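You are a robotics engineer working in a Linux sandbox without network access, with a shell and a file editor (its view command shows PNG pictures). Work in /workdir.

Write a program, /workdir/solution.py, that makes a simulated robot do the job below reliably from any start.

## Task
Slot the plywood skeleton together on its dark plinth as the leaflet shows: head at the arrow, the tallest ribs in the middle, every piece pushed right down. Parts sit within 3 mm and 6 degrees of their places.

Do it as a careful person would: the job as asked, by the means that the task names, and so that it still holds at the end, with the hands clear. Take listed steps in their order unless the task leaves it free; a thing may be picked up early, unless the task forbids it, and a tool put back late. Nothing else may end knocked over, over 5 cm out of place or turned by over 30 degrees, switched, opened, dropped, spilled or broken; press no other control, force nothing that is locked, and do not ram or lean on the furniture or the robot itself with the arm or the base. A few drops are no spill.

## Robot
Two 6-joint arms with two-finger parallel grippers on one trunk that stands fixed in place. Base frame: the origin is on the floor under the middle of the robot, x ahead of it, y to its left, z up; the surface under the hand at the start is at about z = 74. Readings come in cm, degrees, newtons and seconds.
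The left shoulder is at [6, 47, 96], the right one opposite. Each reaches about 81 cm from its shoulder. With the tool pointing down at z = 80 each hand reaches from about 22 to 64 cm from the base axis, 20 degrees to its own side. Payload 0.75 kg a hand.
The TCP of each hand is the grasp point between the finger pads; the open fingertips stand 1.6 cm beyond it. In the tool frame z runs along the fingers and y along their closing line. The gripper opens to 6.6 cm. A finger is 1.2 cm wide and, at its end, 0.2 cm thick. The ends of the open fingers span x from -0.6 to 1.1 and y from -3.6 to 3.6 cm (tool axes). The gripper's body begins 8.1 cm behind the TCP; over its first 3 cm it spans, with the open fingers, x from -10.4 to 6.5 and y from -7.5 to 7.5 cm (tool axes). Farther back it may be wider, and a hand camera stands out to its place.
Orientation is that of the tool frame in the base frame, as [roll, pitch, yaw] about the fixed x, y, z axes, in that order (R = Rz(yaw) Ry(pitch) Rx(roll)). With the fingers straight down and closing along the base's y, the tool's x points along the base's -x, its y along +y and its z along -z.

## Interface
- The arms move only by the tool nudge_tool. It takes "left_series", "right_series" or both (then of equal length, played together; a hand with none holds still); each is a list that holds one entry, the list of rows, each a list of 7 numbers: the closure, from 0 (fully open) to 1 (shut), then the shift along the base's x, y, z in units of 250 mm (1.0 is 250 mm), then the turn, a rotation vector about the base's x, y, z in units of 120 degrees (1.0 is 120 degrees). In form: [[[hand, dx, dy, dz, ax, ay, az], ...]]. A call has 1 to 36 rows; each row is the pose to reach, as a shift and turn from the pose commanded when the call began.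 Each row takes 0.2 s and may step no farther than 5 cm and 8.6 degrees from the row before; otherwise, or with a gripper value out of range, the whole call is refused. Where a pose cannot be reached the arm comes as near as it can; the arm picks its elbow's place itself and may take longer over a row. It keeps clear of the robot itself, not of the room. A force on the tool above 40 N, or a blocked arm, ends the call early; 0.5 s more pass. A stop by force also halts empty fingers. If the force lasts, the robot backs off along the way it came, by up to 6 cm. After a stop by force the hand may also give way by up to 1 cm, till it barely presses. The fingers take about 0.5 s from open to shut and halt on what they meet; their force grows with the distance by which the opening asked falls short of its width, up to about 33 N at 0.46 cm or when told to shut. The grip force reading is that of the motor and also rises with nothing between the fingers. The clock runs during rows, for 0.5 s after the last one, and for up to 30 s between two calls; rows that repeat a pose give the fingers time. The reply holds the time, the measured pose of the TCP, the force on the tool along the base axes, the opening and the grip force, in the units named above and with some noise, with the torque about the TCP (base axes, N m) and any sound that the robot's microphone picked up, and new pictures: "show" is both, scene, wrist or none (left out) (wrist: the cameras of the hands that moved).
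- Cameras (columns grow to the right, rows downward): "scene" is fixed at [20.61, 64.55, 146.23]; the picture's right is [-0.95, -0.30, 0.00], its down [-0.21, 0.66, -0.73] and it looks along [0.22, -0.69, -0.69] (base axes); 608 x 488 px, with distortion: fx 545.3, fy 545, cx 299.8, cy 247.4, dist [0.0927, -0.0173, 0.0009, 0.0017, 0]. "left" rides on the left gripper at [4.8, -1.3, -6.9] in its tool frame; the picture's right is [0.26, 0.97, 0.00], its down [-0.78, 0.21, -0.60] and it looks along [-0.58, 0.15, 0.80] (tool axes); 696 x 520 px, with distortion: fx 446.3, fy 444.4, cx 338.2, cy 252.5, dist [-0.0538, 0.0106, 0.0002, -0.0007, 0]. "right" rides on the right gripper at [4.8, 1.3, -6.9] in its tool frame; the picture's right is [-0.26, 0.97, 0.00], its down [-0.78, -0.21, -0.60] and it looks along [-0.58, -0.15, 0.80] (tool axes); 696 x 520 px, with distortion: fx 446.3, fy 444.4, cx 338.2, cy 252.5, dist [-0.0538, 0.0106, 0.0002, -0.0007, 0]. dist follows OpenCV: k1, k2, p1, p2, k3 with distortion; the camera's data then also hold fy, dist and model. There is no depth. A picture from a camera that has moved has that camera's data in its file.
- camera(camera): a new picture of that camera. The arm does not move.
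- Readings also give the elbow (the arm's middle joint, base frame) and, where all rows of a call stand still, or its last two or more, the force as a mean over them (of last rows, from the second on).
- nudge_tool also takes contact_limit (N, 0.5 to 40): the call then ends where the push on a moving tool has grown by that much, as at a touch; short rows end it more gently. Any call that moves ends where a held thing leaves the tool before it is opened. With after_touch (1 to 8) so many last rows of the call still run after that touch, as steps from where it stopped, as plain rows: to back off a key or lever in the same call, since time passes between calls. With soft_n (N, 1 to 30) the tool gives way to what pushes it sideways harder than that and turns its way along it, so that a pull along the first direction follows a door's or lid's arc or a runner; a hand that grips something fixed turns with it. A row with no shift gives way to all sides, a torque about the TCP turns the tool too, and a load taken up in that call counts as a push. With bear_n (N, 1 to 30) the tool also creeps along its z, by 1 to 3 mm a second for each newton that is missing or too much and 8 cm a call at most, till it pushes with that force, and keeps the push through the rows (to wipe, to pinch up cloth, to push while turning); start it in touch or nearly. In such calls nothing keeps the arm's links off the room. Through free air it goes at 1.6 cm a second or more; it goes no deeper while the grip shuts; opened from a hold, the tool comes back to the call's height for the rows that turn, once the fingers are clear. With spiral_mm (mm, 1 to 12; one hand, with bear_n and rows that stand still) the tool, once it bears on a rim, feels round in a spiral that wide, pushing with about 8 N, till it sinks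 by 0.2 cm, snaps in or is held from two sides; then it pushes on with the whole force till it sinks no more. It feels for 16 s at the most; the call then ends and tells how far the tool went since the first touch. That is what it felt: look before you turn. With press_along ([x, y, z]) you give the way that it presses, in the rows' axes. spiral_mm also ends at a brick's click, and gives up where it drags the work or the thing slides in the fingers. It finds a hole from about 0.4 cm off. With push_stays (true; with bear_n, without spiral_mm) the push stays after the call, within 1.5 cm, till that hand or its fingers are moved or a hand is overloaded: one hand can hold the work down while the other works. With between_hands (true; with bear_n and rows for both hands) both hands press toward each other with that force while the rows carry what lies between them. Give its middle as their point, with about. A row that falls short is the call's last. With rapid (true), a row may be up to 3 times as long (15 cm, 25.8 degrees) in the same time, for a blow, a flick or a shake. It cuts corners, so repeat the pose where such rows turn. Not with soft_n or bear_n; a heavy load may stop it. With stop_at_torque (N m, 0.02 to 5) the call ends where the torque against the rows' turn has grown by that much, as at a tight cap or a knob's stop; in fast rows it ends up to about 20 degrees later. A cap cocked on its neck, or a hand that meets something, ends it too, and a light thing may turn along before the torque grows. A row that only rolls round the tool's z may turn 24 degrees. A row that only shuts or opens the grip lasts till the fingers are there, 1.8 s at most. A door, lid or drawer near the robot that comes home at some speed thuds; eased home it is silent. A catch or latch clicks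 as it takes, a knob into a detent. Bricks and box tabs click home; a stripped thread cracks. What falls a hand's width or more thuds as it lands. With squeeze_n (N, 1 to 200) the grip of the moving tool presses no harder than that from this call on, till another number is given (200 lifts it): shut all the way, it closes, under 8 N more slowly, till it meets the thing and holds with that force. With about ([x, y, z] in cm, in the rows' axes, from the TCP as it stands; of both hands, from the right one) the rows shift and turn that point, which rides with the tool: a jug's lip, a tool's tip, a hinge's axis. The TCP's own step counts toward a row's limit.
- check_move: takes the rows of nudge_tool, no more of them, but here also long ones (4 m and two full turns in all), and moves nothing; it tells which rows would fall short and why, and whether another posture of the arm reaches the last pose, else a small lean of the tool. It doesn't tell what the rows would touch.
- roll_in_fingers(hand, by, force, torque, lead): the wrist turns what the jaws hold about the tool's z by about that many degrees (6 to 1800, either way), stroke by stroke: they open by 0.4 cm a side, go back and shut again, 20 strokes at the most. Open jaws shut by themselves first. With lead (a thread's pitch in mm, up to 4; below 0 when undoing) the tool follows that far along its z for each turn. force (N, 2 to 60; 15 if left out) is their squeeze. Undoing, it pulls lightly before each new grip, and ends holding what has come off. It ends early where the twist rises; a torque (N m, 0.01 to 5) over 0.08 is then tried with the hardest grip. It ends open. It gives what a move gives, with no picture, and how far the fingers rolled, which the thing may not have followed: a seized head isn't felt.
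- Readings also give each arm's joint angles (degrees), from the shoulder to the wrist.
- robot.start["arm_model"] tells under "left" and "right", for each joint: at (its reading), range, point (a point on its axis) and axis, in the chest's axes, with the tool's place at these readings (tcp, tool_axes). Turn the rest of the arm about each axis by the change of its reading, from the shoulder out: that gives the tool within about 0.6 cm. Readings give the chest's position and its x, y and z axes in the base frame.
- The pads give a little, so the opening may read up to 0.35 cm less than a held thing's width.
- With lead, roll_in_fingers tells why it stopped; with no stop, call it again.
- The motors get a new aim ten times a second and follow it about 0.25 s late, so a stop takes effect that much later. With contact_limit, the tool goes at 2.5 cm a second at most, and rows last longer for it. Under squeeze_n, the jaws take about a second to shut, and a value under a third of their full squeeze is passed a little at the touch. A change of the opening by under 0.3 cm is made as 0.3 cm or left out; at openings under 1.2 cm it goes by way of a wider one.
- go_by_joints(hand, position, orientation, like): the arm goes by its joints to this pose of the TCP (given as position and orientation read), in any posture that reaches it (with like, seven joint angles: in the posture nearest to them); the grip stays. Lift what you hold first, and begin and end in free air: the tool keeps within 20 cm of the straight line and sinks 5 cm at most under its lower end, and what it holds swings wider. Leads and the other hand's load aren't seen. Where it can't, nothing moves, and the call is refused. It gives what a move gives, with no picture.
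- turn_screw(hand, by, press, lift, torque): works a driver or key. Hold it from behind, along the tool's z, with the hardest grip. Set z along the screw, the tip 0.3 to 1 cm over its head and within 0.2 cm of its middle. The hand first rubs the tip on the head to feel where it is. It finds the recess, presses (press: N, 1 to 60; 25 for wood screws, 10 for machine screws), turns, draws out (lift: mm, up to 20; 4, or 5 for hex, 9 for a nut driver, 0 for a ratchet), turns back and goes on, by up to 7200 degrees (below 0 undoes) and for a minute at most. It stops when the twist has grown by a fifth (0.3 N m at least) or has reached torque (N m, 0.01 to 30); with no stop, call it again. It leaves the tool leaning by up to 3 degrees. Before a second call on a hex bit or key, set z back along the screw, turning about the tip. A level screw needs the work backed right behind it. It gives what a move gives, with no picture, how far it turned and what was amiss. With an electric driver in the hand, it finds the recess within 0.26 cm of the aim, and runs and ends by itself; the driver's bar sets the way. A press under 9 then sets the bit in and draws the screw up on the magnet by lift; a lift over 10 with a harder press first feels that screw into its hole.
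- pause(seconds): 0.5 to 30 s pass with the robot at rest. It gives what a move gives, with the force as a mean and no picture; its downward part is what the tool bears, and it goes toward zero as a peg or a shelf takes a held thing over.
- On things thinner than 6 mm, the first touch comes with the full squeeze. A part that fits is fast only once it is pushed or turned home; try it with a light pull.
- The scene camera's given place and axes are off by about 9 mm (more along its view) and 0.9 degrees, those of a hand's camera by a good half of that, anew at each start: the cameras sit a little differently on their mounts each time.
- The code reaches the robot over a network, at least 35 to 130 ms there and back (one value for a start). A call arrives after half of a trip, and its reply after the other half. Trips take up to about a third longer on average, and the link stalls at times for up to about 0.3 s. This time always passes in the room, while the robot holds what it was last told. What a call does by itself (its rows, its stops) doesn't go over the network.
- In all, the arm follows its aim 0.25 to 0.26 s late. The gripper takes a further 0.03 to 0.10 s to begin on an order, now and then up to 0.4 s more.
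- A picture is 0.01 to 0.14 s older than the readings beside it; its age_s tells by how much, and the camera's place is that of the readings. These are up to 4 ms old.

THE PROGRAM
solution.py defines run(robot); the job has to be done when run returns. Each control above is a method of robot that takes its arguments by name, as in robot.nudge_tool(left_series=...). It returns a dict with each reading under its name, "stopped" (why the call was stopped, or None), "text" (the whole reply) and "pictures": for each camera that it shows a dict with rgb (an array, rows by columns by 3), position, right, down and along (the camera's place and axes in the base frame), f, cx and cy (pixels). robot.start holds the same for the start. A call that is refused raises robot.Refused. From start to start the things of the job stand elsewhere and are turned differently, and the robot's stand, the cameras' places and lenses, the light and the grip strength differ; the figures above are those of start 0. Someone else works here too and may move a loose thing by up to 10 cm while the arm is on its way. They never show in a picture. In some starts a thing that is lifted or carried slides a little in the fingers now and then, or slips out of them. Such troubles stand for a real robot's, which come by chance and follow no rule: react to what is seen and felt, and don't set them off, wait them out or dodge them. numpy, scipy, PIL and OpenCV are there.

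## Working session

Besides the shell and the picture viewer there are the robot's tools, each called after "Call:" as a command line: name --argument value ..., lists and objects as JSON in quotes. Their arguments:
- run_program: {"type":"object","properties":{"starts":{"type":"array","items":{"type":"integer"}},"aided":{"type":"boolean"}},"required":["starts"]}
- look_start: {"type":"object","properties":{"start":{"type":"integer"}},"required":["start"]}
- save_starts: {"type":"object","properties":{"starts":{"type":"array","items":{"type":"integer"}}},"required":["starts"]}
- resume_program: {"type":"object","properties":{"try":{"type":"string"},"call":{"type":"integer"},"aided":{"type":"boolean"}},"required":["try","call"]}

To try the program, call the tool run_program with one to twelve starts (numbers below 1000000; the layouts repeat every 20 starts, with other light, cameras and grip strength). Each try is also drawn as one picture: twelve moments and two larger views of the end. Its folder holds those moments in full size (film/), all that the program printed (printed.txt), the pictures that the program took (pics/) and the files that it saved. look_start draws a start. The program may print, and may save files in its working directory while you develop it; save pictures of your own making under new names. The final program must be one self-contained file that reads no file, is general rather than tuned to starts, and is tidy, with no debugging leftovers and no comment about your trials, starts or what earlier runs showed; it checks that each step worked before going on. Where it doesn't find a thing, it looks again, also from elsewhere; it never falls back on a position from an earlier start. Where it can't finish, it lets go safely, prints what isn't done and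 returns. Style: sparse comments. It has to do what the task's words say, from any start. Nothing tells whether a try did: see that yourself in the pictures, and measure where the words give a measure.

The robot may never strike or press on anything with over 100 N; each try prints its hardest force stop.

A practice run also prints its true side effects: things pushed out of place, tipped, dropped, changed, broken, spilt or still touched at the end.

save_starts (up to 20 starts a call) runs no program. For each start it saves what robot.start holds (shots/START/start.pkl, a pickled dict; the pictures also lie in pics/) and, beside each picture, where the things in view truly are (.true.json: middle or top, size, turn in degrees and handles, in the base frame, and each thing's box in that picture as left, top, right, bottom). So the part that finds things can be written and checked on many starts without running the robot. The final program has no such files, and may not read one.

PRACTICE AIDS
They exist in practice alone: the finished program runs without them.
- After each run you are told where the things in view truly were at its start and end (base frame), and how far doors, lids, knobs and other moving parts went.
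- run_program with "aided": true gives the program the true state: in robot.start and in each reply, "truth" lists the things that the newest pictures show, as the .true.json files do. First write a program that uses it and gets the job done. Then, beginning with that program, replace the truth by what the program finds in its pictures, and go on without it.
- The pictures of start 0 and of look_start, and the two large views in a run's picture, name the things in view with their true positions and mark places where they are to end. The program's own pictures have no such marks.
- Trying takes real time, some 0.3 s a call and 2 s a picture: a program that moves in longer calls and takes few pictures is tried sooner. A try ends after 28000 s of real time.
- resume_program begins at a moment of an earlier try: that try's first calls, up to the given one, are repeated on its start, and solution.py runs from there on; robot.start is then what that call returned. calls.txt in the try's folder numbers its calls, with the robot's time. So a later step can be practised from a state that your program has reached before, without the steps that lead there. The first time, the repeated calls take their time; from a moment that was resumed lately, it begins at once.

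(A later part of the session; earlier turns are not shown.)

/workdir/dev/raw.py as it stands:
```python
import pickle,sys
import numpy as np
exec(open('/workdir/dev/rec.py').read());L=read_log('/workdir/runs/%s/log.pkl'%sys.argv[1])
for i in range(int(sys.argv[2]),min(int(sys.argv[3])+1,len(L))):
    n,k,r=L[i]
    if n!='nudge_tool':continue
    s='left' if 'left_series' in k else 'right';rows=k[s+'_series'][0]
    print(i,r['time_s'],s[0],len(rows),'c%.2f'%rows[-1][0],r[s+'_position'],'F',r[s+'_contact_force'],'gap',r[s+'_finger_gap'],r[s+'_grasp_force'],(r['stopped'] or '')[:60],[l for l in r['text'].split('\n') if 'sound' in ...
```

```bash
cd /workdir && cat src/f_find.py
```

```text
# ---------------------------------------------------------------- finding things

CELL = 0.4
GRID_X, GRID_Y = np.arange(14, 82, CELL), np.arange(-60, 60, CELL)
CORNER = np.array([GRID_X[0], GRID_Y[0], 0])
ON_TABLE = np.array([1, 1, 0.01, 0.03, 0.03, 3.0])
IN_GROOVE = np.array([0.35, 0.04, 0.01, 1.2, 0.2, 0.6])
NUDGED = np.array([0.15, 0.15, 0.005, 0.02, 0.02, 0.7])
SEATED = np.array([0.06, 0.06, 0.15, 1.5, 1.2, 1.5])
FALLEN = np.array([0.25, 0.3, 0.25, 5, 4, 5])


def recalled(world, views):
    """Yields the views, each with the arms as they stood when it was taken."""
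    now = world.reply
    try:
        for view in views:
            world.read(view.reply)
            yield view
    finally:
        world.read(now)


def mosaic(world, views, colours, height):
    """How much each spot at that height above the table shows one of the colours."""
    total, count = 0.4 * 0.05, 0.05
    for view in recalled(world, views):
        shade = np.max([view.colours[colour] for colour in colours], 0)
        value, seen = view.plan(shade, inv(world.table.pose()) @ view.arm.camera.pose(), GRID_X[:, None], GRID_Y, height)
        total, count = total + value * seen, count + seen
    return (total / count).astype(np.float32)


def best_places(layers, count, yaws):
    """Matches layers of (map, [(polygon, weight)]) at all places; gives scores with poses on the table."""
    reach = int(max(norm(polygon, axis=1).max() for _, areas in layers for polygon, _ in areas) / CELL) + 1
    scores = []
    for yaw in yaws:
        score = 0
        for shade, areas in layers:
            kernel = np.zeros((2 * reach + 1,) * 2, np.float32)
            for polygon, weight in areas:
                mask = np.zeros(kernel.shape, np.uint8)
                corners = (np.array(polygon) @ rot((0, 0, yaw))[:2, :2].T / CELL + reach)[:, ::-1]
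                cv2.fillPoly(mask, [np.round(corners * 16).astype(np.int32)], 1, shift=4)
                kernel += mask * np.float32(weight / mask.sum())
            score = score + cv2.filter2D(shade, -1, kernel, borderType=cv2.BORDER_CONSTANT)
        scores.append(score)
    scores, places = np.array(scores), []
    for _ in range(count):
        k, i, j = np.unravel_index(scores.argmax(), scores.shape)
        places.append((scores[k, i, j], shift(GRID_X[i], GRID_Y[j]) @ turn(z=yaws[k])))
        scores[abs((yaws - yaws[k] + 180) % 360 - 180) < 25, max(i - 6, 0):i + 7, max(j - 6, 0):j + 7] = -9
    return places


def framed(width, depth, rim=1.0):
    """A filled rectangle that counts for a match, in a frame that counts against it."""
    sides = [(rectangle(k * (width + rim + 0.4) / 2, 0, rim, depth), -0.2) for k in (1, -1)]
    sides += [(rectangle(0, k * (depth + rim + 0.4) / 2, width, rim), -0.2) for k in (1, -1)]
    return [(rectangle(0, 0, width - 0.4, depth - 0.4), 1)] + sides


def plinth_places(world, views):
    yaws = np.arange(0, 360, 4)
    layers = [(mosaic(world, views, ['brown'], 1.4), framed(22.4, 10.8)),
              (mosaic(world, views, ['white'], 1.4), [(rectangle(-4.2, -4, 6.4, 1.6), 0.5)])]
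    return best_places(layers, 2, yaws)


def rack_places(world, views, body):
    shade = mosaic(world, views, ['grey', 'wood'], body.shape.top)
    grid = np.stack(np.broadcast_arrays(GRID_X[:, None], GRID_Y, 0), -1)
    shade[GRID_X < 20] = 0
    for other in world.known():
        if other.name == 'rack':
            shade[(abs(apply(inv(other.local()), grid)) < (other.shape.length / 2, other.shape.width / 2, 9)).all(2)] = 0
    return best_places([(shade, framed(body.shape.length, body.shape.width))], 6, np.arange(-90, 90, 3))


def leaflet_places(world, views):
    areas = [(rectangle(2, 0, 3.6, 41), 1), (rectangle(-2, 0, 3.6, 41), -1)]
    areas += [(rectangle(1, y, 2, 3), -0.2) for y in (-23, 23)]
    return best_places([(mosaic(world, views, ['white'], 0), areas)], 2, np.arange(-60, 61, 3))


def holder_places(world, views):
    def stripe(x0, x1, weight):
        return [(rectangle((x0 + x1) / 2, y, x1 - x0, 0.5), weight * w) for y, w in ((0, 1), (2.5, -0.25), (-2.5, -0.25))]

    upper = stripe(-15, 10, 1) + stripe(13, 18, -0.2) + stripe(-20, -16.5, -0.2)
    lower = stripe(8, 16, 0.4) + stripe(-18, -13, -0.2)
    layers = [(mosaic(world, views, ['wood'], z), areas) for z, areas in ((3.8, upper), (1.5, lower))]
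    return best_places(layers, 4, np.arange(0, 360, 3))


def shown(view, shape, T):
    """A measure of how much of the shape is in the picture."""
    u = view.pixels(apply(inv(view.arm.camera.pose()) @ T, shape.points))
    return np.mean(view.inside(u) & view.at(view.free, u)) * np.ptp(u, axis=0).max() ** 0.3


def confirm(world, views, body, places, fitted, sigma=1.0, least=0.55):
    """Puts the body at that one of the places where its edges fit best."""
    def fit(place):
        body.attach(world.table, place, ON_TABLE * (sigma, sigma, 1, 1, 1, sigma))
        return sum(share or 0 for view in recalled(world, views) for share in world.observe(view, fitted).values())

    before, best, every = world.snapshot(), (least, None), views
    for _, place in places:
        if any(other.parent is world.table and other is not body and other.shape.colour != 'wood' and
               other.shape.distance(apply(inv(other.local()) @ place, [(0, 0, 1)]), 2) < 2 for other in world.bodies):
            continue
        views = best_views(world, every, fitted[0].shape, world.table.pose() @ place @ fitted[0].offset(body), 3)
        score = fit(place) / len(views)
        if score > best[0]:
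            best = score, world.snapshot()
        world.restore(before)
    if best[1]:
        world.restore(best[1])
    return bool(best[1])


def best_views(world, views, shape, T, count):
    ranks = [shown(view, shape, T) for view in recalled(world, views)]
    return [views[i] for i in np.argsort(ranks)[::-1][:count]]


def refit(world, views, bodies):
    """Fits the bodies in all the views; gives those that do not fit where they should show."""
    shares = [world.observe(view, bodies) for view in recalled(world, views)]
    return [body for body in bodies if np.mean([s[body] for s in shares if s[body] is not None] or 1) < 0.3]


def still_there(world, views, body):
    if body.parent:
        body.loosen(NUDGED * 2)
    return bool(body.parent) and not refit(world, best_views(world, views, body.shape, body.pose(), 4), [body])


def weigh(world, views, part):
    """Fits the piece; gives how many of its edge points show and how many are missing."""
    counts = np.zeros(2)
    for view in recalled(world, views):
        world.observe(view, [part], 0.4)
        counts += world.evidence(view, part, part.shape)
    return counts


def find_at(world, views, part, base, poses, sigma):
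    """Puts the piece on the base at that one of the poses where its edges fit best, if they fit anywhere."""
    before, best = world.snapshot(), (25, None)
    for T in poses:
        part.attach(base, inv(base.pose()) @ T, sigma, shift(z=part.shape.height / 2))
        near = best_views(world, views, part.shape, T, 6)
        if weigh(world, near, part) @ (1, -0.5) > 0:
            best = max(best, (weigh(world, near, part) @ (1, -2), world.snapshot()), key=lambda item: item[0])
        world.restore(before)
    if best[1]:
        world.restore(best[1])
    return bool(best[1])


def stray_wood(world, views):
    """For each cell of the space over the table: toward 1 if it shows wood that nothing known explains, -1 if empty."""
    cells = np.stack(np.meshgrid(GRID_X, GRID_Y, np.arange(0, 18, CELL), indexing='ij'), -1)
    scene, full, empty = world.known(), *np.zeros((2, *cells.shape[:3]))
    explains = np.array([body.shape.colour in ('wood', 'white') for body in scene] + [False] * 7, np.uint8)
    for view in recalled(world, views):
        world.draw(view, scene)
        fresh = 1 - cv2.dilate(explains[view.item], np.ones((7, 7)))
        to_camera = inv(view.arm.camera.pose()) @ world.table.pose()
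        for i, slab in enumerate(cells):
            C = apply(to_camera, slab)
            u = view.pixels(C)
            shows = view.inside(u) & view.at(view.free, u) & (C[..., 2] > 3)
            shows &= view.at(view.near, u) * (C[..., 2] - 0.4) < 1
            wood = view.at(view.colours['wood'], u)
            full[i] += shows * wood * view.at(fresh, u)
            empty[i] += shows * (1 - wood) * 2
    return (full - empty) / (full + empty + 1)


def stray_poses(wood, cells, shape, flat):
    """The poses near these cells, flat on the table or any, at which the piece fills wood and has none round it."""
    random, outline = np.random.default_rng(0), np.float32(shape.outline)
    spots = random.uniform(outline.min(0) - 1.5, outline.max(0) + 1.5, (3000, 2))
    depth = np.array([cv2.pointPolygonTest(outline, tuple(spot), True) for spot in spots])
    inner, outer = (np.insert(spots[chosen][:70], 1, 0, 1) for chosen in (depth > 0.1, abs(depth + 0.7) < 0.3))
    outer[::3] = inner[::3] + (0, 1.6, 0) * random.choice((1, -1), (24, 1))
    middle = inner.mean(0)
    spots = np.r_[inner, outer] - middle

    def score(R, t):
        P = spots @ np.swapaxes(R, -1, -2) + t[..., None, :]
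        values = map_coordinates(wood, np.moveaxis(P - CORNER, -1, 0) / CELL, order=1, cval=-1)
        return values[..., :70].mean(-1) - np.maximum(values[..., 70:], -0.5).mean(-1)

    def best(R, t, count, alike):
        chosen, order = [], np.argsort(-score(R, t))
        while len(order) and len(chosen) < count:
            chosen.append(i := order[0])
            order = order[(norm(t[order] - t[i], axis=1) > 2) | (norm(R[order] - R[i], axis=(1, 2)) > alike)]
        return R[chosen], t[chosen]

    angles = random.uniform(-180, 180, (20000, 3))
    angles[:, 1] = 90 * np.sign(angles[:, 1]) if flat else angles[:, 1]
    R = Rotation.from_euler('yxz', angles, True).as_matrix()
    t = random.choice(cells, len(R)) - np.einsum('nij,nj->ni', R, random.choice(spots[:70], len(R)))
    t[:, 2] = PLY / 2 if flat else t[:, 2]
    R, t = best(R, t, 30 if flat else 60, 0.9)
    for width in np.geomspace(0.5, 0.04, 16):
        turns, steps = random.standard_normal((2, len(R), 80, 3)) * width * (np.arange(80) > 0)[:, None]
        if flat:
            turns[..., :2] = steps[..., 2] = 0
        turns = Rotation.from_rotvec(turns.reshape(-1, 3) / spots.std() / 3).as_matrix().reshape(-1, 80, 3, 3)
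        R, t = turns @ R[:, None], t[:, None] + steps
        chosen = range(len(R)), score(R, t).argmax(1)
        R, t = R[chosen], t[chosen]
    return [pose(p, M) @ pose(-middle) for M, p in zip(*best(R, t, 4 if flat else 8, 0.4))]


def find_stray(world, views, part, near):
    """Tries a fallen piece in each clump of unexplained wood, in the order of their distance from a point."""
    wood = stray_wood(world, views)
    labels = label(wood > 0.45)[0]
    clumps = [np.argwhere(labels == k) * CELL + CORNER for k in np.flatnonzero(np.bincount(labels.ravel()) > 20)[1:]]
    for cells in sorted(clumps, key=lambda cells: norm(cells.mean(0) - near))[:8]:
        poses = [world.table.pose() @ T for flat in (True, False) for T in stray_poses(wood, cells, part.shape, flat)]
        if find_at(world, views, part, world.table, poses, FALLEN):
            return True
    return False


def name_parts(world, views, racks, parts):
    """Matches the pieces to the outlines that stand in the racks' grooves."""
    x, z = np.meshgrid(np.arange(-5, 5, 0.2), np.arange(1.3, 13, 0.2))
    grooves = [(rack, shift(0, y, rack.shape.floor)) for rack in racks for y in rack.shape.grooves]
    wood = [[] for _ in grooves]
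    for view in recalled(world, views):
        for found, (rack, local) in zip(wood, grooves):
            value, seen = view.plan(view.colours['wood'], inv(rack.pose() @ local) @ view.arm.camera.pose(), x, 0, z)
            found.append(np.where(seen, value, 0.8))
    wood = [np.sort(found, 0)[:2].mean(0) - 0.5 for found in wood]

    def mask(name, way, along):
        corners = (SHAPES[name].outline * (way, 1) + (along + 5, -1.3)) / 0.2
        return cv2.fillPoly(np.zeros(x.shape, np.uint8), [np.round(corners * 16).astype(np.int32)], 1, shift=4)

    def stand(part, g, s):
        (rack, local), (way, along) = grooves[g], stands[s]
        part.attach(rack, local @ shift(along) @ turn(z=180 * (way < 0)), IN_GROOVE)

    names = np.array([part.name for part in parts])
    stands = [(way, along) for way in (1, -1) for along in np.arange(-2.4, 2.5, 0.2)]
    scores = {name: np.einsum('gij,sij->gs', wood, [mask(name, *stand) for stand in stands]) for name in sorted(set(names))}
    table = np.array([scores[name].max(1) for name in names])
    tenants = {g: parts[k] for g, k in zip(*linear_sum_assignment(-table.T))}
    for g, part in tenants.items():
        stand(part, g, scores[part.name][g].argmax())
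    refit(world, views, list(tenants.values()))

    # The outlines overlap, so the likelier names are then weighed by their edges.
    before, votes, ways = world.snapshot(), np.full(table.shape, -999.0), {}
    for g, part in tenants.items():
        best = best_views(world, views, part.shape, part.pose(), 5)
        for name in (name for name in scores if name == part.name or scores[name][g].max() > table[:, g].max() - 60):
            part.shape = SHAPES[name]
            halves = np.arange(len(stands)).reshape(2, -1)[:1 + (name not in SYMMETRIC)]
            for s in (half[scores[name][g, half].argmax()] for half in halves):
                stand(part, g, s)
                ways[name, g] = max(ways.get((name, g), (-999, 0)), (weigh(world, best, part) @ (1, -1), s))
                votes[names == name, g] = ways[name, g][0]
                world.restore(before)
        part.shape = SHAPES[part.name]
    for part in parts:
        part.parent = None
    for g, k in zip(*linear_sum_assignment(-np.maximum(votes, 0).T)):
        if votes[k, g] > 0:
            stand(parts[k], g, ways[names[k], g][1])
    refit(world, views, [part for part in parts if part.parent])
    return votes, table


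def face_arrow(world, views, body):
    """Turns the plinth round if its white arrow shows at the other end."""
    inner = np.array([[4, 1, 1], [2, 2, 2], [1, 3, 2], [1, 2, 3]]) @ np.array(ARROW) / 6
    contrast = 0
    for view in recalled(world, views):
        camera = inv(body.pose()) @ view.arm.camera.pose()
        for way in (1, -1):
            white, seen = view.plan(view.colours['white'], camera, *(way * inner.T), 1.4)
            contrast += way * (white * seen).sum()
    if contrast < 0:
        body.attach(world.table, body.local() @ turn(z=180), ON_TABLE * 0.3)
    return abs(contrast) > 1.5


def find_plinth(world, views, body):
    """Finds the plinth in one view, then brings the others into line with it, which calibrates the arms."""
    found = [(plinth_places(world, [view]), view) for view in views]
    before, best = world.snapshot(), (0.5, None)
    for places, first in sorted(found, key=lambda item: -item[0][0][0])[:4]:
        if confirm(world, [first], body, places, [body], 3, 0.85):
            shares = {}
            for least in (0.88, 0.88, 0.7):
                rest = [view for view in best_views(world, views, body.shape, body.pose(), None) if not shares.get(view)]
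                shares.update({view: world.observe(view, [body], least)[body] for view in recalled(world, rest)})
            score = min(np.mean([share for view, share in shares.items() if share is not None and view.arm is arm] or 0)
                        for arm in {view.arm for view in views})
            best = max(best, (score, world.snapshot()), key=lambda item: item[0])
        world.restore(before)
        if best[0] > 0.85:
            break
    if best[1]:
        world.restore(best[1])
    return bool(best[1]) and face_arrow(world, views, body)


def find_rack(world, views, body):
    """Finds a rack, and then how far it extends."""
    body.shape = rack(7)
    if not confirm(world, views, body, rack_places(world, views, body), [body]):
        return False
    options = [(rack(count), shift(y=3.6 * k)) for count, ks in ((7, (-1, 0, 1)), (8, (-1.5, -0.5, 0.5, 1.5))) for k in ks]
    scores = np.zeros(len(options))
    for view in recalled(world, views):
        if world.observe(view, [body])[body]:
            scores += [world.evidence(view, body, *option) @ (1, -1) for option in options]
    body.shape, local = options[scores.argmax()]
    body.attach(world.table, body.local() @ local, ON_TABLE * 0.2)
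    return True
```

```bash
cd /workdir && cat dev/tr.sh; ls runs/036_start11 runs/036_start11/film; grep -n "" runs/036_start11/calls.txt | sed -n 128,156p | cut -c1-220; dev/tr.sh 036_start11 128 156 | cut -c1-250
```

```text
#!/bin/sh
# tr.sh run from to : compact trace
awk -v a=$2 -v b=$3 '$1+0>=a && $1+0<=b && $2~/s$/' /workdir/runs/$1/trace.txt | sed -E 's/ q [-0-9. ]+->/ ->/; s/ sd [0-9. ]+base/ b/; s/^([0-9]+) [0-9]+s +/\1 /; s/-0\.0 /0 /g; s/ 0\.0 / 0 /g' | cut -c1-130
runs/036_start11:
calls.txt
film
film.png
log.pkl
pics
printed.txt
see
solution.py
states.pkl
trace.txt

runs/036_start11/film:
00_0s.png
01_40s.png
02_88s.png
03_165s.png
04_238s.png
05_368s.png
06_461s.png
07_674s.png
08_934s.png
09_1235s.png
10_1372s.png
11_1570s.png
128:128 307.4 s nudge_tool
129:129 307.4 s camera
130:130 307.9 s camera
131:131 311.9 s nudge_tool
132:132 311.9 s camera
133:133 312.3 s camera
134:134 313.8 s nudge_tool
135:135 314.8 s nudge_tool
136:136 316.8 s nudge_tool
137:137 316.8 s camera
138:138 329.4 s nudge_tool
139:139 333.9 s nudge_tool
140:140 333.9 s camera
141:141 335.5 s nudge_tool
142:142 336.7 s nudge_tool
143:143 338.4 s nudge_tool
144:144 339.6 s nudge_tool
145:145 341.8 s nudge_tool
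146:146 344.6 s nudge_tool
147:147 348.5 s nudge_tool
148:148 349.7 s nudge_tool
149:149 349.7 s camera
150:150 350.5 s camera
151:151 352.3 s nudge_tool
152:152 352.3 s camera
153:153 352.8 s camera
154:154 353.8 s nudge_tool
155:155 354.6 s nudge_tool
156:156 355.3 s nudge_tool
128 mv5 lag -0.3 3.4 2.7 -> 0.2 -0.2 7.8 |10.5 -0.1 0.1
129 see r 9-7 err -0.4 0.3 7.8 |11.2 0.7 0 b 48.80 -12.16 -82.1
130 see l 989 err -0.2 0.1 8.5 |11.0 0.2 -0.1 b 48.83 -12.13 -82.2
131 mv14 lag 0 0.9 0.6 -> -0.4 0.2 0.3 |0.1 0 0.0
132 see r 9-8 err -0.7 0 -0.5 |0.5 1.1 -0.2 b 48.83 -12.10 -82.0
133 see l 989 err -0.1 -0.1 0 |0.2 0.1 -0.1 b 48.84 -12.15 -82.2
134 mv2 lag 0 1.2 3.2 -> 0.3 1.2 0.2 |0 -0.2 -0.1
137 see l 999 err 0.1 0.3 0 |-0.2 0.2 -0.1 b 48.82 -12.11 -82.2
137 PICK backbone L w0.6(-6.0,2.0)t50 c3.8
140 see l 98
145 gap 0.51 1.6 0 -0.2 |0.0 0.1 0.0
145 PUT plinth 0 0.0
146 mv9 lag 4.2 3.4 2.6 -> -2.7 5.2 44.5 |0.1 -0.5 0.5
148 vantage yaw 19 dip 28 dist 23 of 21
149 see l 9X-7 err -3.2 5.2 34.3 |0.3 3.2 1.3 b 48.80 -12.07 -82.2
150 see r 9X87 err -3.6 5.2 34.6 |0.3 3.3 1.5 b 48.79 -12.08 -82.2
151 mv2 lag 3.5 1.4 1.6 -> -0.9 4.5 32.3 |0 -0.1 0.7
152 see l 9X-7 err -1.1 4.2 31.9 |0.1 -0.1 0.7 b 48.80 -12.09 -82.2
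153 see r 9X88 err -1.4 4.1 31.5 |0 -0.1 1.1 b 48.82 -12.08 -82.2
154 mv1 lag 2.7 -0.1 0.8 -> 0.4 2.9 30.6 |0.3 0.2 0.1
155 mv1 lag 2.2 -0.6 1.2 -> 0.9 2.3 31.2 |0.0 0 0.1
156 mv1 lag 1.9 -0.4 1.6 -> 0.7 2.1 31.6 |0.0 0 0.3
```

```bash
cd /workdir && cat dev/cs.py; ls runs/036_start11/see | sed -n 50,90p | tr '\n' ' '; python dev/raw.py 036_start11 135 149 | cut -c1-260; python dev/cs.py 0.6 3 036_start11 133 137 140 149 150 152
```

```text
# contact sheet of see-overlays: cs.py run scale cols n1 n2 ...
import sys,cv2,numpy as np,glob
sys.path.insert(0,'/workdir/dev');from sheet import sheet
ims=[]
for a in sys.argv[3:]:
    if '_' in a or a=='tmp': run=a;continue
    n,*c=a.split(':');im=cv2.imread(('/workdir/tmp/see/%04d.jpg'%int(n)) if run=='tmp' else '/workdir/runs/%s/see/%04d.jpg'%(run,int(n)))[...,::-1].copy()
    if c: x,y,z=map(float,c);w,h=int(696/z),int(520/z);x=int(np.clip(x-w/2,0,696-w));y=int(np.clip(y-h/2,0,520-h));im=cv2.resize(im[y:y+h,x:x+w],(696,520),interpolation=cv2.INTER_CUBIC)
    cv2.putText(im,n,(5,25),0,.9,(255,255,0),2);ims.append(im)
sheet(ims,'/workdir/tmp/a.png',int(sys.argv[2]),float(sys.argv[1]))
0308.jpg 0310.jpg 0311.jpg 0313.jpg 0314.jpg 0316.jpg 0317.jpg 0321.jpg 0322.jpg 0324.jpg 0325.jpg 0331.jpg 0332.jpg 0334.jpg 0335.jpg 0339.jpg 0342.jpg 0389.jpg 0398.jpg 0402.jpg 0417.jpg 0418.jpg 0420.jpg 0421.jpg 0426.jpg 0427.jpg 0431.jpg 0432.jpg 0434.jpg 0435.jpg 0442.jpg 0443.jpg 0445.jpg 0446.jpg 0450.jpg 0451.jpg 0453.jpg 0454.jpg 0461.jpg 0462.jpg 0464.jpg 135 314.8 r 2 c0.81 [46.77, -3.58, 80.12] F [0.0, 1.4, -1.7] gap 1.22 0.3  []
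136 316.8 r 7 c0.81 [46.83, -3.52, 83.03] F [-1.1, -1.3, -7.4] gap 1.22 0.0  []
138 329.4 r 22 c0.81 [29.48, -34.34, 104.64] F [9.2, 6.8, 2.8] gap 1.22 0.0  []
139 333.9 l 19 c0.00 [58.38, 3.69, 81.59] F [-10.7, 8.4, 4.0] gap 6.59 0.0  []
141 335.5 l 2 c0.71 [58.31, 3.67, 81.47] F [-13.1, 7.9, 3.1] gap 1.89 0.0  []
142 336.7 l 3 c0.71 [58.25, 3.22, 80.67] F [-18.7, 12.3, 4.7] gap 1.89 0.0  []
143 338.4 l 6 c0.71 [58.16, 3.2, 78.09] F [-19.1, 11.7, 6.0] gap 1.89 0.0  []
144 339.6 l 2 c1.00 [58.22, 3.13, 78.11] F [-9.2, 5.3, 3.8] gap 0.51 32.9  []
145 341.8 l 8 c1.00 [58.07, 3.13, 81.14] F [19.4, -11.2, -8.3] gap 0.51 33.5  []
146 344.6 l 11 c1.00 [47.24, -4.94, 86.22] F [18.4, -14.7, -5.5] gap 0.51 32.8  []
147 348.5 r 14 c0.81 [37.59, -16.85, 88.31] F [1.3, 1.6, 5.4] gap 1.22 0.1  []
148 349.7 r 2 c0.00 [37.46, -16.87, 88.09] F [-2.7, -3.5, 2.7] gap 6.59 0.1  []
```

View /workdir/tmp/a.png

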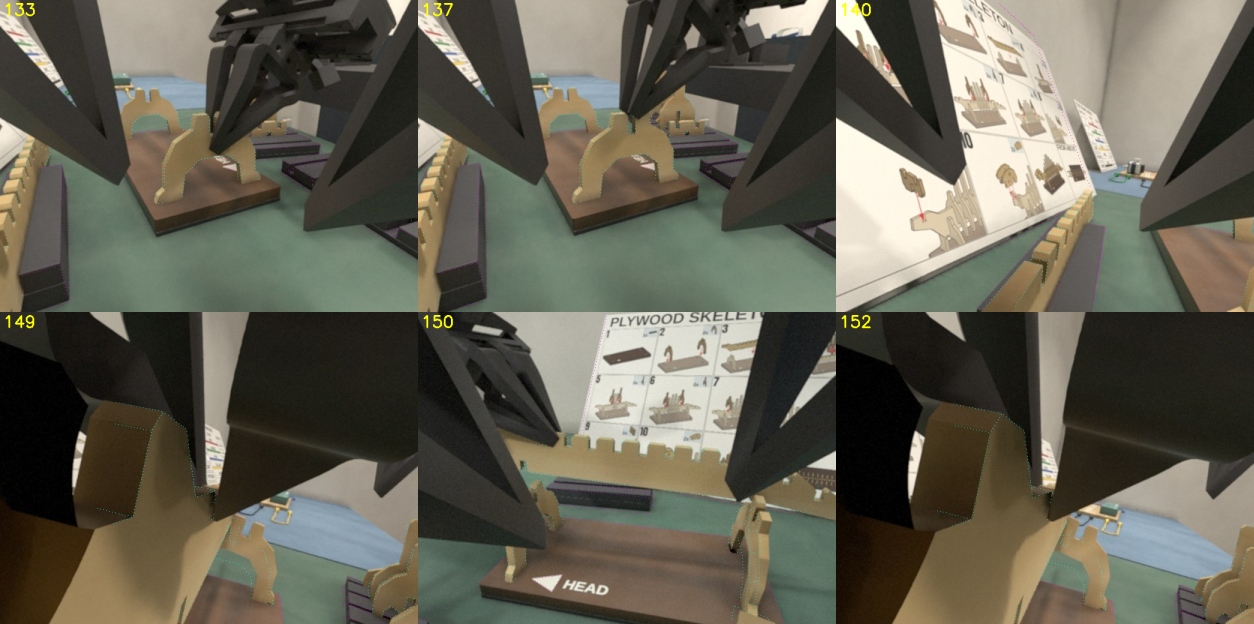

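```bash
cd /workdir && dev/tr.sh 036_start11 156 200 | cut -c1-200; cat runs/036_start11/printed.txt | head -30; python dev/cs.py 0.9 2 036_start11 150 153 150:130:330:3 153:130:330:3
```

```text
156 mv1 lag 1.9 -0.4 1.6 -> 0.7 2.1 31.6 |0.0 0 0.3
157 mv1 lag 1.2 0 2.0 -> 0.1 1.4 32.0 |-0.1 0 0.2
158 mv1 lag 1.6 0.1 0.1 -> 0.2 2.0 30.3 |0.1 -0.2 0.4
159 mv5 lag 1.4 1.3 1.0 -> -1.0 2.0 18.8 |-0.2 -0.2 0.5
160 see l 9X87 err -0.5 3.2 22.5 |-0.4 -3.6 1.2 b 48.79 -12.09 -82.2
161 see r 9X88 err 0 3.1 22.4 |-0.4 -3.6 1.4 b 48.82 -12.08 -82.2
162 mv3 lag 3.2 0.3 4.3 -> 0.3 3.3 21.3 |-0.2 -3.9 1.5
163 mv3 lag 4.1 0.2 4.6 -> 0.6 3.6 20.9 |-0.2 -4.3 1.7
164 mv3 lag 2.7 2.4 0.9 -> -1.9 1.5 16.4 |-0.3 -3.9 1.6
165 mv6 lag 4.2 -1.5 11.1 -> 2.3 2.3 13.4 |0.2 -4.7 1.7
166 see l 9X86 err 2.6 1.8 16.7 |0.4 -7.6 1.0 b 48.83 -12.06 -82.1
167 see r 9X98 err 0.9 1.9 16.8 |0.3 -7.6 1.1 b 48.81 -12.09 -82.3
168 mv3 lag 0.4 0.2 -0.8 -> 0.8 2.4 30.1 |0.3 -7.4 1.2
170 vantage yaw 59 dip 42 dist 28 of 21
171 see l 99-6 err 1.4 0.8 33.6 |0.2 -7.9 -0.2 b 48.83 -12.07 -82.4
172 see r 99X7 err 0.9 1.0 33.6 |0.2 -7.9 -0.3 b 48.80 -12.10 -82.2
173 mv3 lag -1.3 0.1 -1.4 -> 0 -1.2 29.1 |0.1 0.2 0.0
174 see l 98-7 err 0 -1.8 29.3 |-0.1 0.2 0 b 48.82 -12.11 -82.2
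175 see r 99X7 err -0.1 -1.8 29.2 |0.0 0.2 -0.2 b 48.82 -12.10 -82.2
176 mv1 lag -0.8 -1.0 -0.4 -> 0.9 -1.0 29.5 |0.1 0.1 -0.1
177 mv1 lag 0.4 1.1 -1.5 -> -1.0 0.4 28.5 |0.0 0 -0.1
178 mv1 lag 0.4 0.1 1.7 -> 0 0.6 31.9 |0.2 -0.2 0.1
179 mv1 lag 0.5 0.1 2.2 -> 0 0.7 32.4 |0.2 -0.2 0.1
180 mv1 lag 0.5 0.1 2.1 -> 0.1 0.7 32.3 |0.2 -0.2 0.1
181 mv5 lag -1.2 0.6 -1.6 -> -0.8 -3.7 15.7 |0.0 0.1 -0.0
182 see l 99-7 err -0.4 -3.5 15.9 |-0.2 -0.2 0 b 48.80 -12.09 -82.3
183 see r 98X7 err -1.2 -3.5 15.8 |-0.1 -0.2 0 b 48.80 -12.10 -82.2
184 mv1 lag -1.8 0.5 -0.4 -> -0.8 -3.5 16.0 |-0.2 -0.1 -0.2
185 mv1 lag -1.2 0.2 0.1 -> -0.4 -2.3 15.6 |0 -0.2 -0.4
186 mv1 lag -0.6 -0.4 1.2 -> 0.4 -0.9 16.3 |0.1 -0.4 -0.2
187 mv6 lag 1.3 0.8 0.3 -> -0.5 1.5 1.4 |0.1 -0.4 -0.0
188 see l 99X6 err 1.2 -0.6 6.8 |0.1 -5.2 -1.1 b 48.86 -12.07 -82.2
189 see r 99X7 err -0.1 -0.1 7.0 |-0.2 -5.4 -0.8 b 48.87 -12.14 -82.3
190 mv4 lag -1.5 -0.1 0.2 -> 0 -1.7 17.7 |-0.3 -5.2 -1.1
191 see l 98X6 err 0.9 -0.6 17.7 |-0.5 -4.9 -0.4 b 48.83 -12.15 -82.3
192 see r 99X8 err 0.7 -0.5 18.0 |-0.4 -4.8 -0.5 b 48.86 -12.14 -82.2
193 mv6 lag -0.1 -0.1 1.0 -> 0.2 0.2 2.0 |-0.1 -5.0 -0.3
194 see l 99X6 err 0.7 -0.1 2.3 |0 -5.5 -0.3 b 48.90 -12.09 -82.1
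195 see r 99X7 err 0.4 -0.2 1.9 |0.0 -5.6 -0.3 b 48.84 -12.12 -82.2
196 mv2 lag -0.1 -0.4 1.6 -> 0.5 -0.4 -1.1 |-0.1 -5.8 -0.5
199 see r 98X7 err -0.1 0 -0.2 |0.1 -14.0 -0.3 b 48.86 -12.12 -82.2
70 TESTDROP pair of legs 35 -12 78
73 Trouble: the pair of legs slipped out of the fingers.
204 Trouble: the backbone does not sit in its place.
242 Trouble: the backbone was not found.
347 Trouble: the right arm was stopped in row 7 (right hand): the held thing left the tool; the commanded pose is now the measured one.
348 Trouble while putting back: the backbone slipped out of the fingers.
474 Trouble: the pair of legs does not sit in its place.
621 Trouble: the backbone does not sit in its place.
834 Trouble: the pair of legs does not go in.
860 Not done: the pair of legs is not in its place; the backbone is not in its place; the tallest rib is not in its place; the tallest rib is not in its place; the tall rib is not in its place; the tall rib is not in its place; the short rib is not in its place; the short rib is not in its place; the shortest rib is not in its place; the shortest rib is not in its place; the tail bone is not in its place; the tail bone is not in its place; the neck crosspiece is not in its place; the skull half is not in its place; the skull half is not in its place.
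real 2129 cpu 684 p1 p0 p1 b'2 p2 p3 p4 b1 p8 p1
```

View /workdir/tmp/a.png

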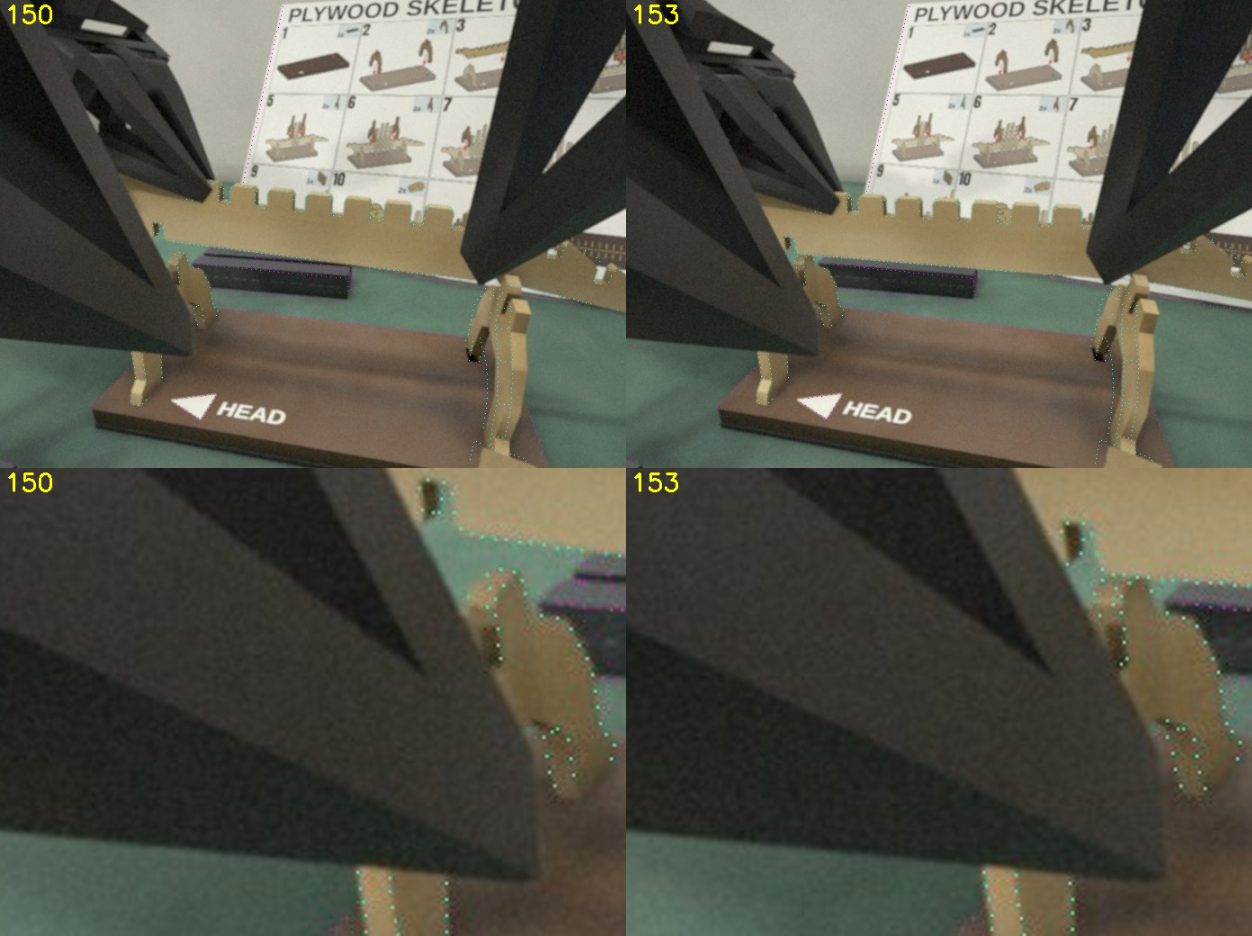

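```bash
cd /workdir && cat runs/036_start14/printed.txt | cut -c1-200 | head -40; dev/tr.sh 036_start14 95 150 | cut -c1-200; grep -v -E '^[0-9]+ [0-9]+s' runs/036_start14/trace.txt | head -40 | cut -c1-200
```

```text
108 TESTDROP backbone 49 -3 83
111 Trouble: test drop stayed in the fingers.
113 Trouble while putting back: the backbone cannot be handed over.
135 Trouble: the tail bone was not found.
137 Trouble while putting back: the backbone cannot be handed over.
158 Trouble: the tail bone was not found.
160 Trouble while putting back: the backbone cannot be handed over.
181 Trouble: the tail bone was not found.
183 Trouble while putting back: the backbone cannot be handed over.
202 Trouble: the tail bone was not found.
204 Trouble while putting back: the backbone cannot be handed over.
225 Trouble: the tail bone was not found.
227 Trouble while putting back: the backbone cannot be handed over.
248 Trouble: the tail bone was not found.
250 Trouble while putting back: the backbone cannot be handed over.
252 Trouble while putting back: the backbone cannot be handed over.
255 Trouble while leaving: the left arm had to lay its piece down.
257 Not done: the backbone is not in its place; the tallest rib is not in its place; the tallest rib is not in its place; the tall rib is not in its place; the tall rib is not in its place; the short 
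real 1821 cpu 752 p1 p1 b0
96 see r 999 err -0.3 -0.2 -0.1 |-0.1 0.2 0 b 48.12 -3.44 -89.7
96 PICK backbone L w0.6(-2.0,2.0)t30 c1.7
99 see l 99
107 gap 0.54 0.4 0 -0.4 |0.0 0.1 0.0
107 PUT plinth 0 0.0
108 mv8 lag -1.4 0.5 -0.1 -> -9.1 9.9 41.7 |0.7 0.1 -0.2
108 PRINT TESTDROP backbone 49 -3 83
111 PRINT Trouble: test drop stayed in the fingers.
111 STOW
112 HANDOVER
113 see l X
113 PRINT Trouble while putting back: the backbone cannot be handed over.
113 STOCK
125 CHECK faults [] worst 0.3 0.1 0.1 |0.1 0.2 0.2 at [0 0 0 0 0 1]
135 names views 9 margin [17 17 28] least [ 0  8 32]
135 find_stray tail bone False 
135 PRINT Trouble: the tail bone was not found.
135 STOW
136 HANDOVER
137 see l X
137 PRINT Trouble while putting back: the backbone cannot be handed over.
137 STOCK
148 CHECK faults [] worst 0.3 0.1 0 |0.1 0.1 0.2 at [1 1 0 1 0 1]
Traceback (most recent call last):
  File "solution.py", line 2110, in work
    self.build()
    ~~~~~~~~~~^^
  File "solution.py", line 2089, in build
    Fitting(move).run()
    ~~~~~~~~~~~~~~~~~^^
  File "solution.py", line 2225, in <lambda>
    else: old = getattr(cls, name); setattr(cls, name, lambda *a, **k: f(old, *a, **k))
                                                                       ~^^^^^^^^^^^^^^
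  File "solution.py", line 2286, in _
    m = Dbg.move = f.move; note('PUT', m.place.base.name, F(m.place.nominal[:2, 3], 1)); Dbg.tries.append([AB(m.part.name), 0]); old(f)
                                                                                                                                 ~~~^^^
  File "solution.py", line 1916, in run
    self.arrive()
    ~~~~~~~~~~~^^
  File "solution.py", line 2225, in <lambda>
    else: old = getattr(cls, name); setattr(cls, name, lambda *a, **k: f(old, *a, **k))
                                                                       ~^^^^^^^^^^^^^^
  File "solution.py", line 2333, in _
    raise Trouble('test drop stayed in the fingers')
<run_path>.Trouble: test drop stayed in the fingers
Traceback (most recent call last):
  File "solution.py", line 2057, in put_back
    Fitting(move or hand_over(arm, [self.grooves(part)[:4]])).run()
                    ~~~~~~~~~^^^^^^^^^^^^^^^^^^^^^^^^^^^^^^^
  File "solution.py", line 2224, in <lambda>
    if name is None: old = globals()[cls]; globals()[cls] = lambda *a, **k: f(old, *a, **k)
                                                                            ~^^^^^^^^^^^^^^
  File "solution.py", line 2253, in _
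    Dbg.move = None; note('HANDOVER'); m = old(giver, choices); note(' took', show(m), 'gap %.2f' % m.arm.gap, E6(untwist(m.part.local() @ m.grip.held))); return m
                                           ~~~^^^^^^^^^^^^^^^^
  File "solution.py", line 1738, in hand_over
    raise Trouble(f'the {part.name} cannot be handed over')
<run_path>.Trouble: the backbone cannot be handed over
Traceback (most recent call last):
  File "solution.py", line 2108, in work
    self.take_stock(attempt > 0)
    ~~~~~~~~~~~~~~~^^^^^^^^^^^^^
  File "solution.py", line 2225, in <lambda>
```

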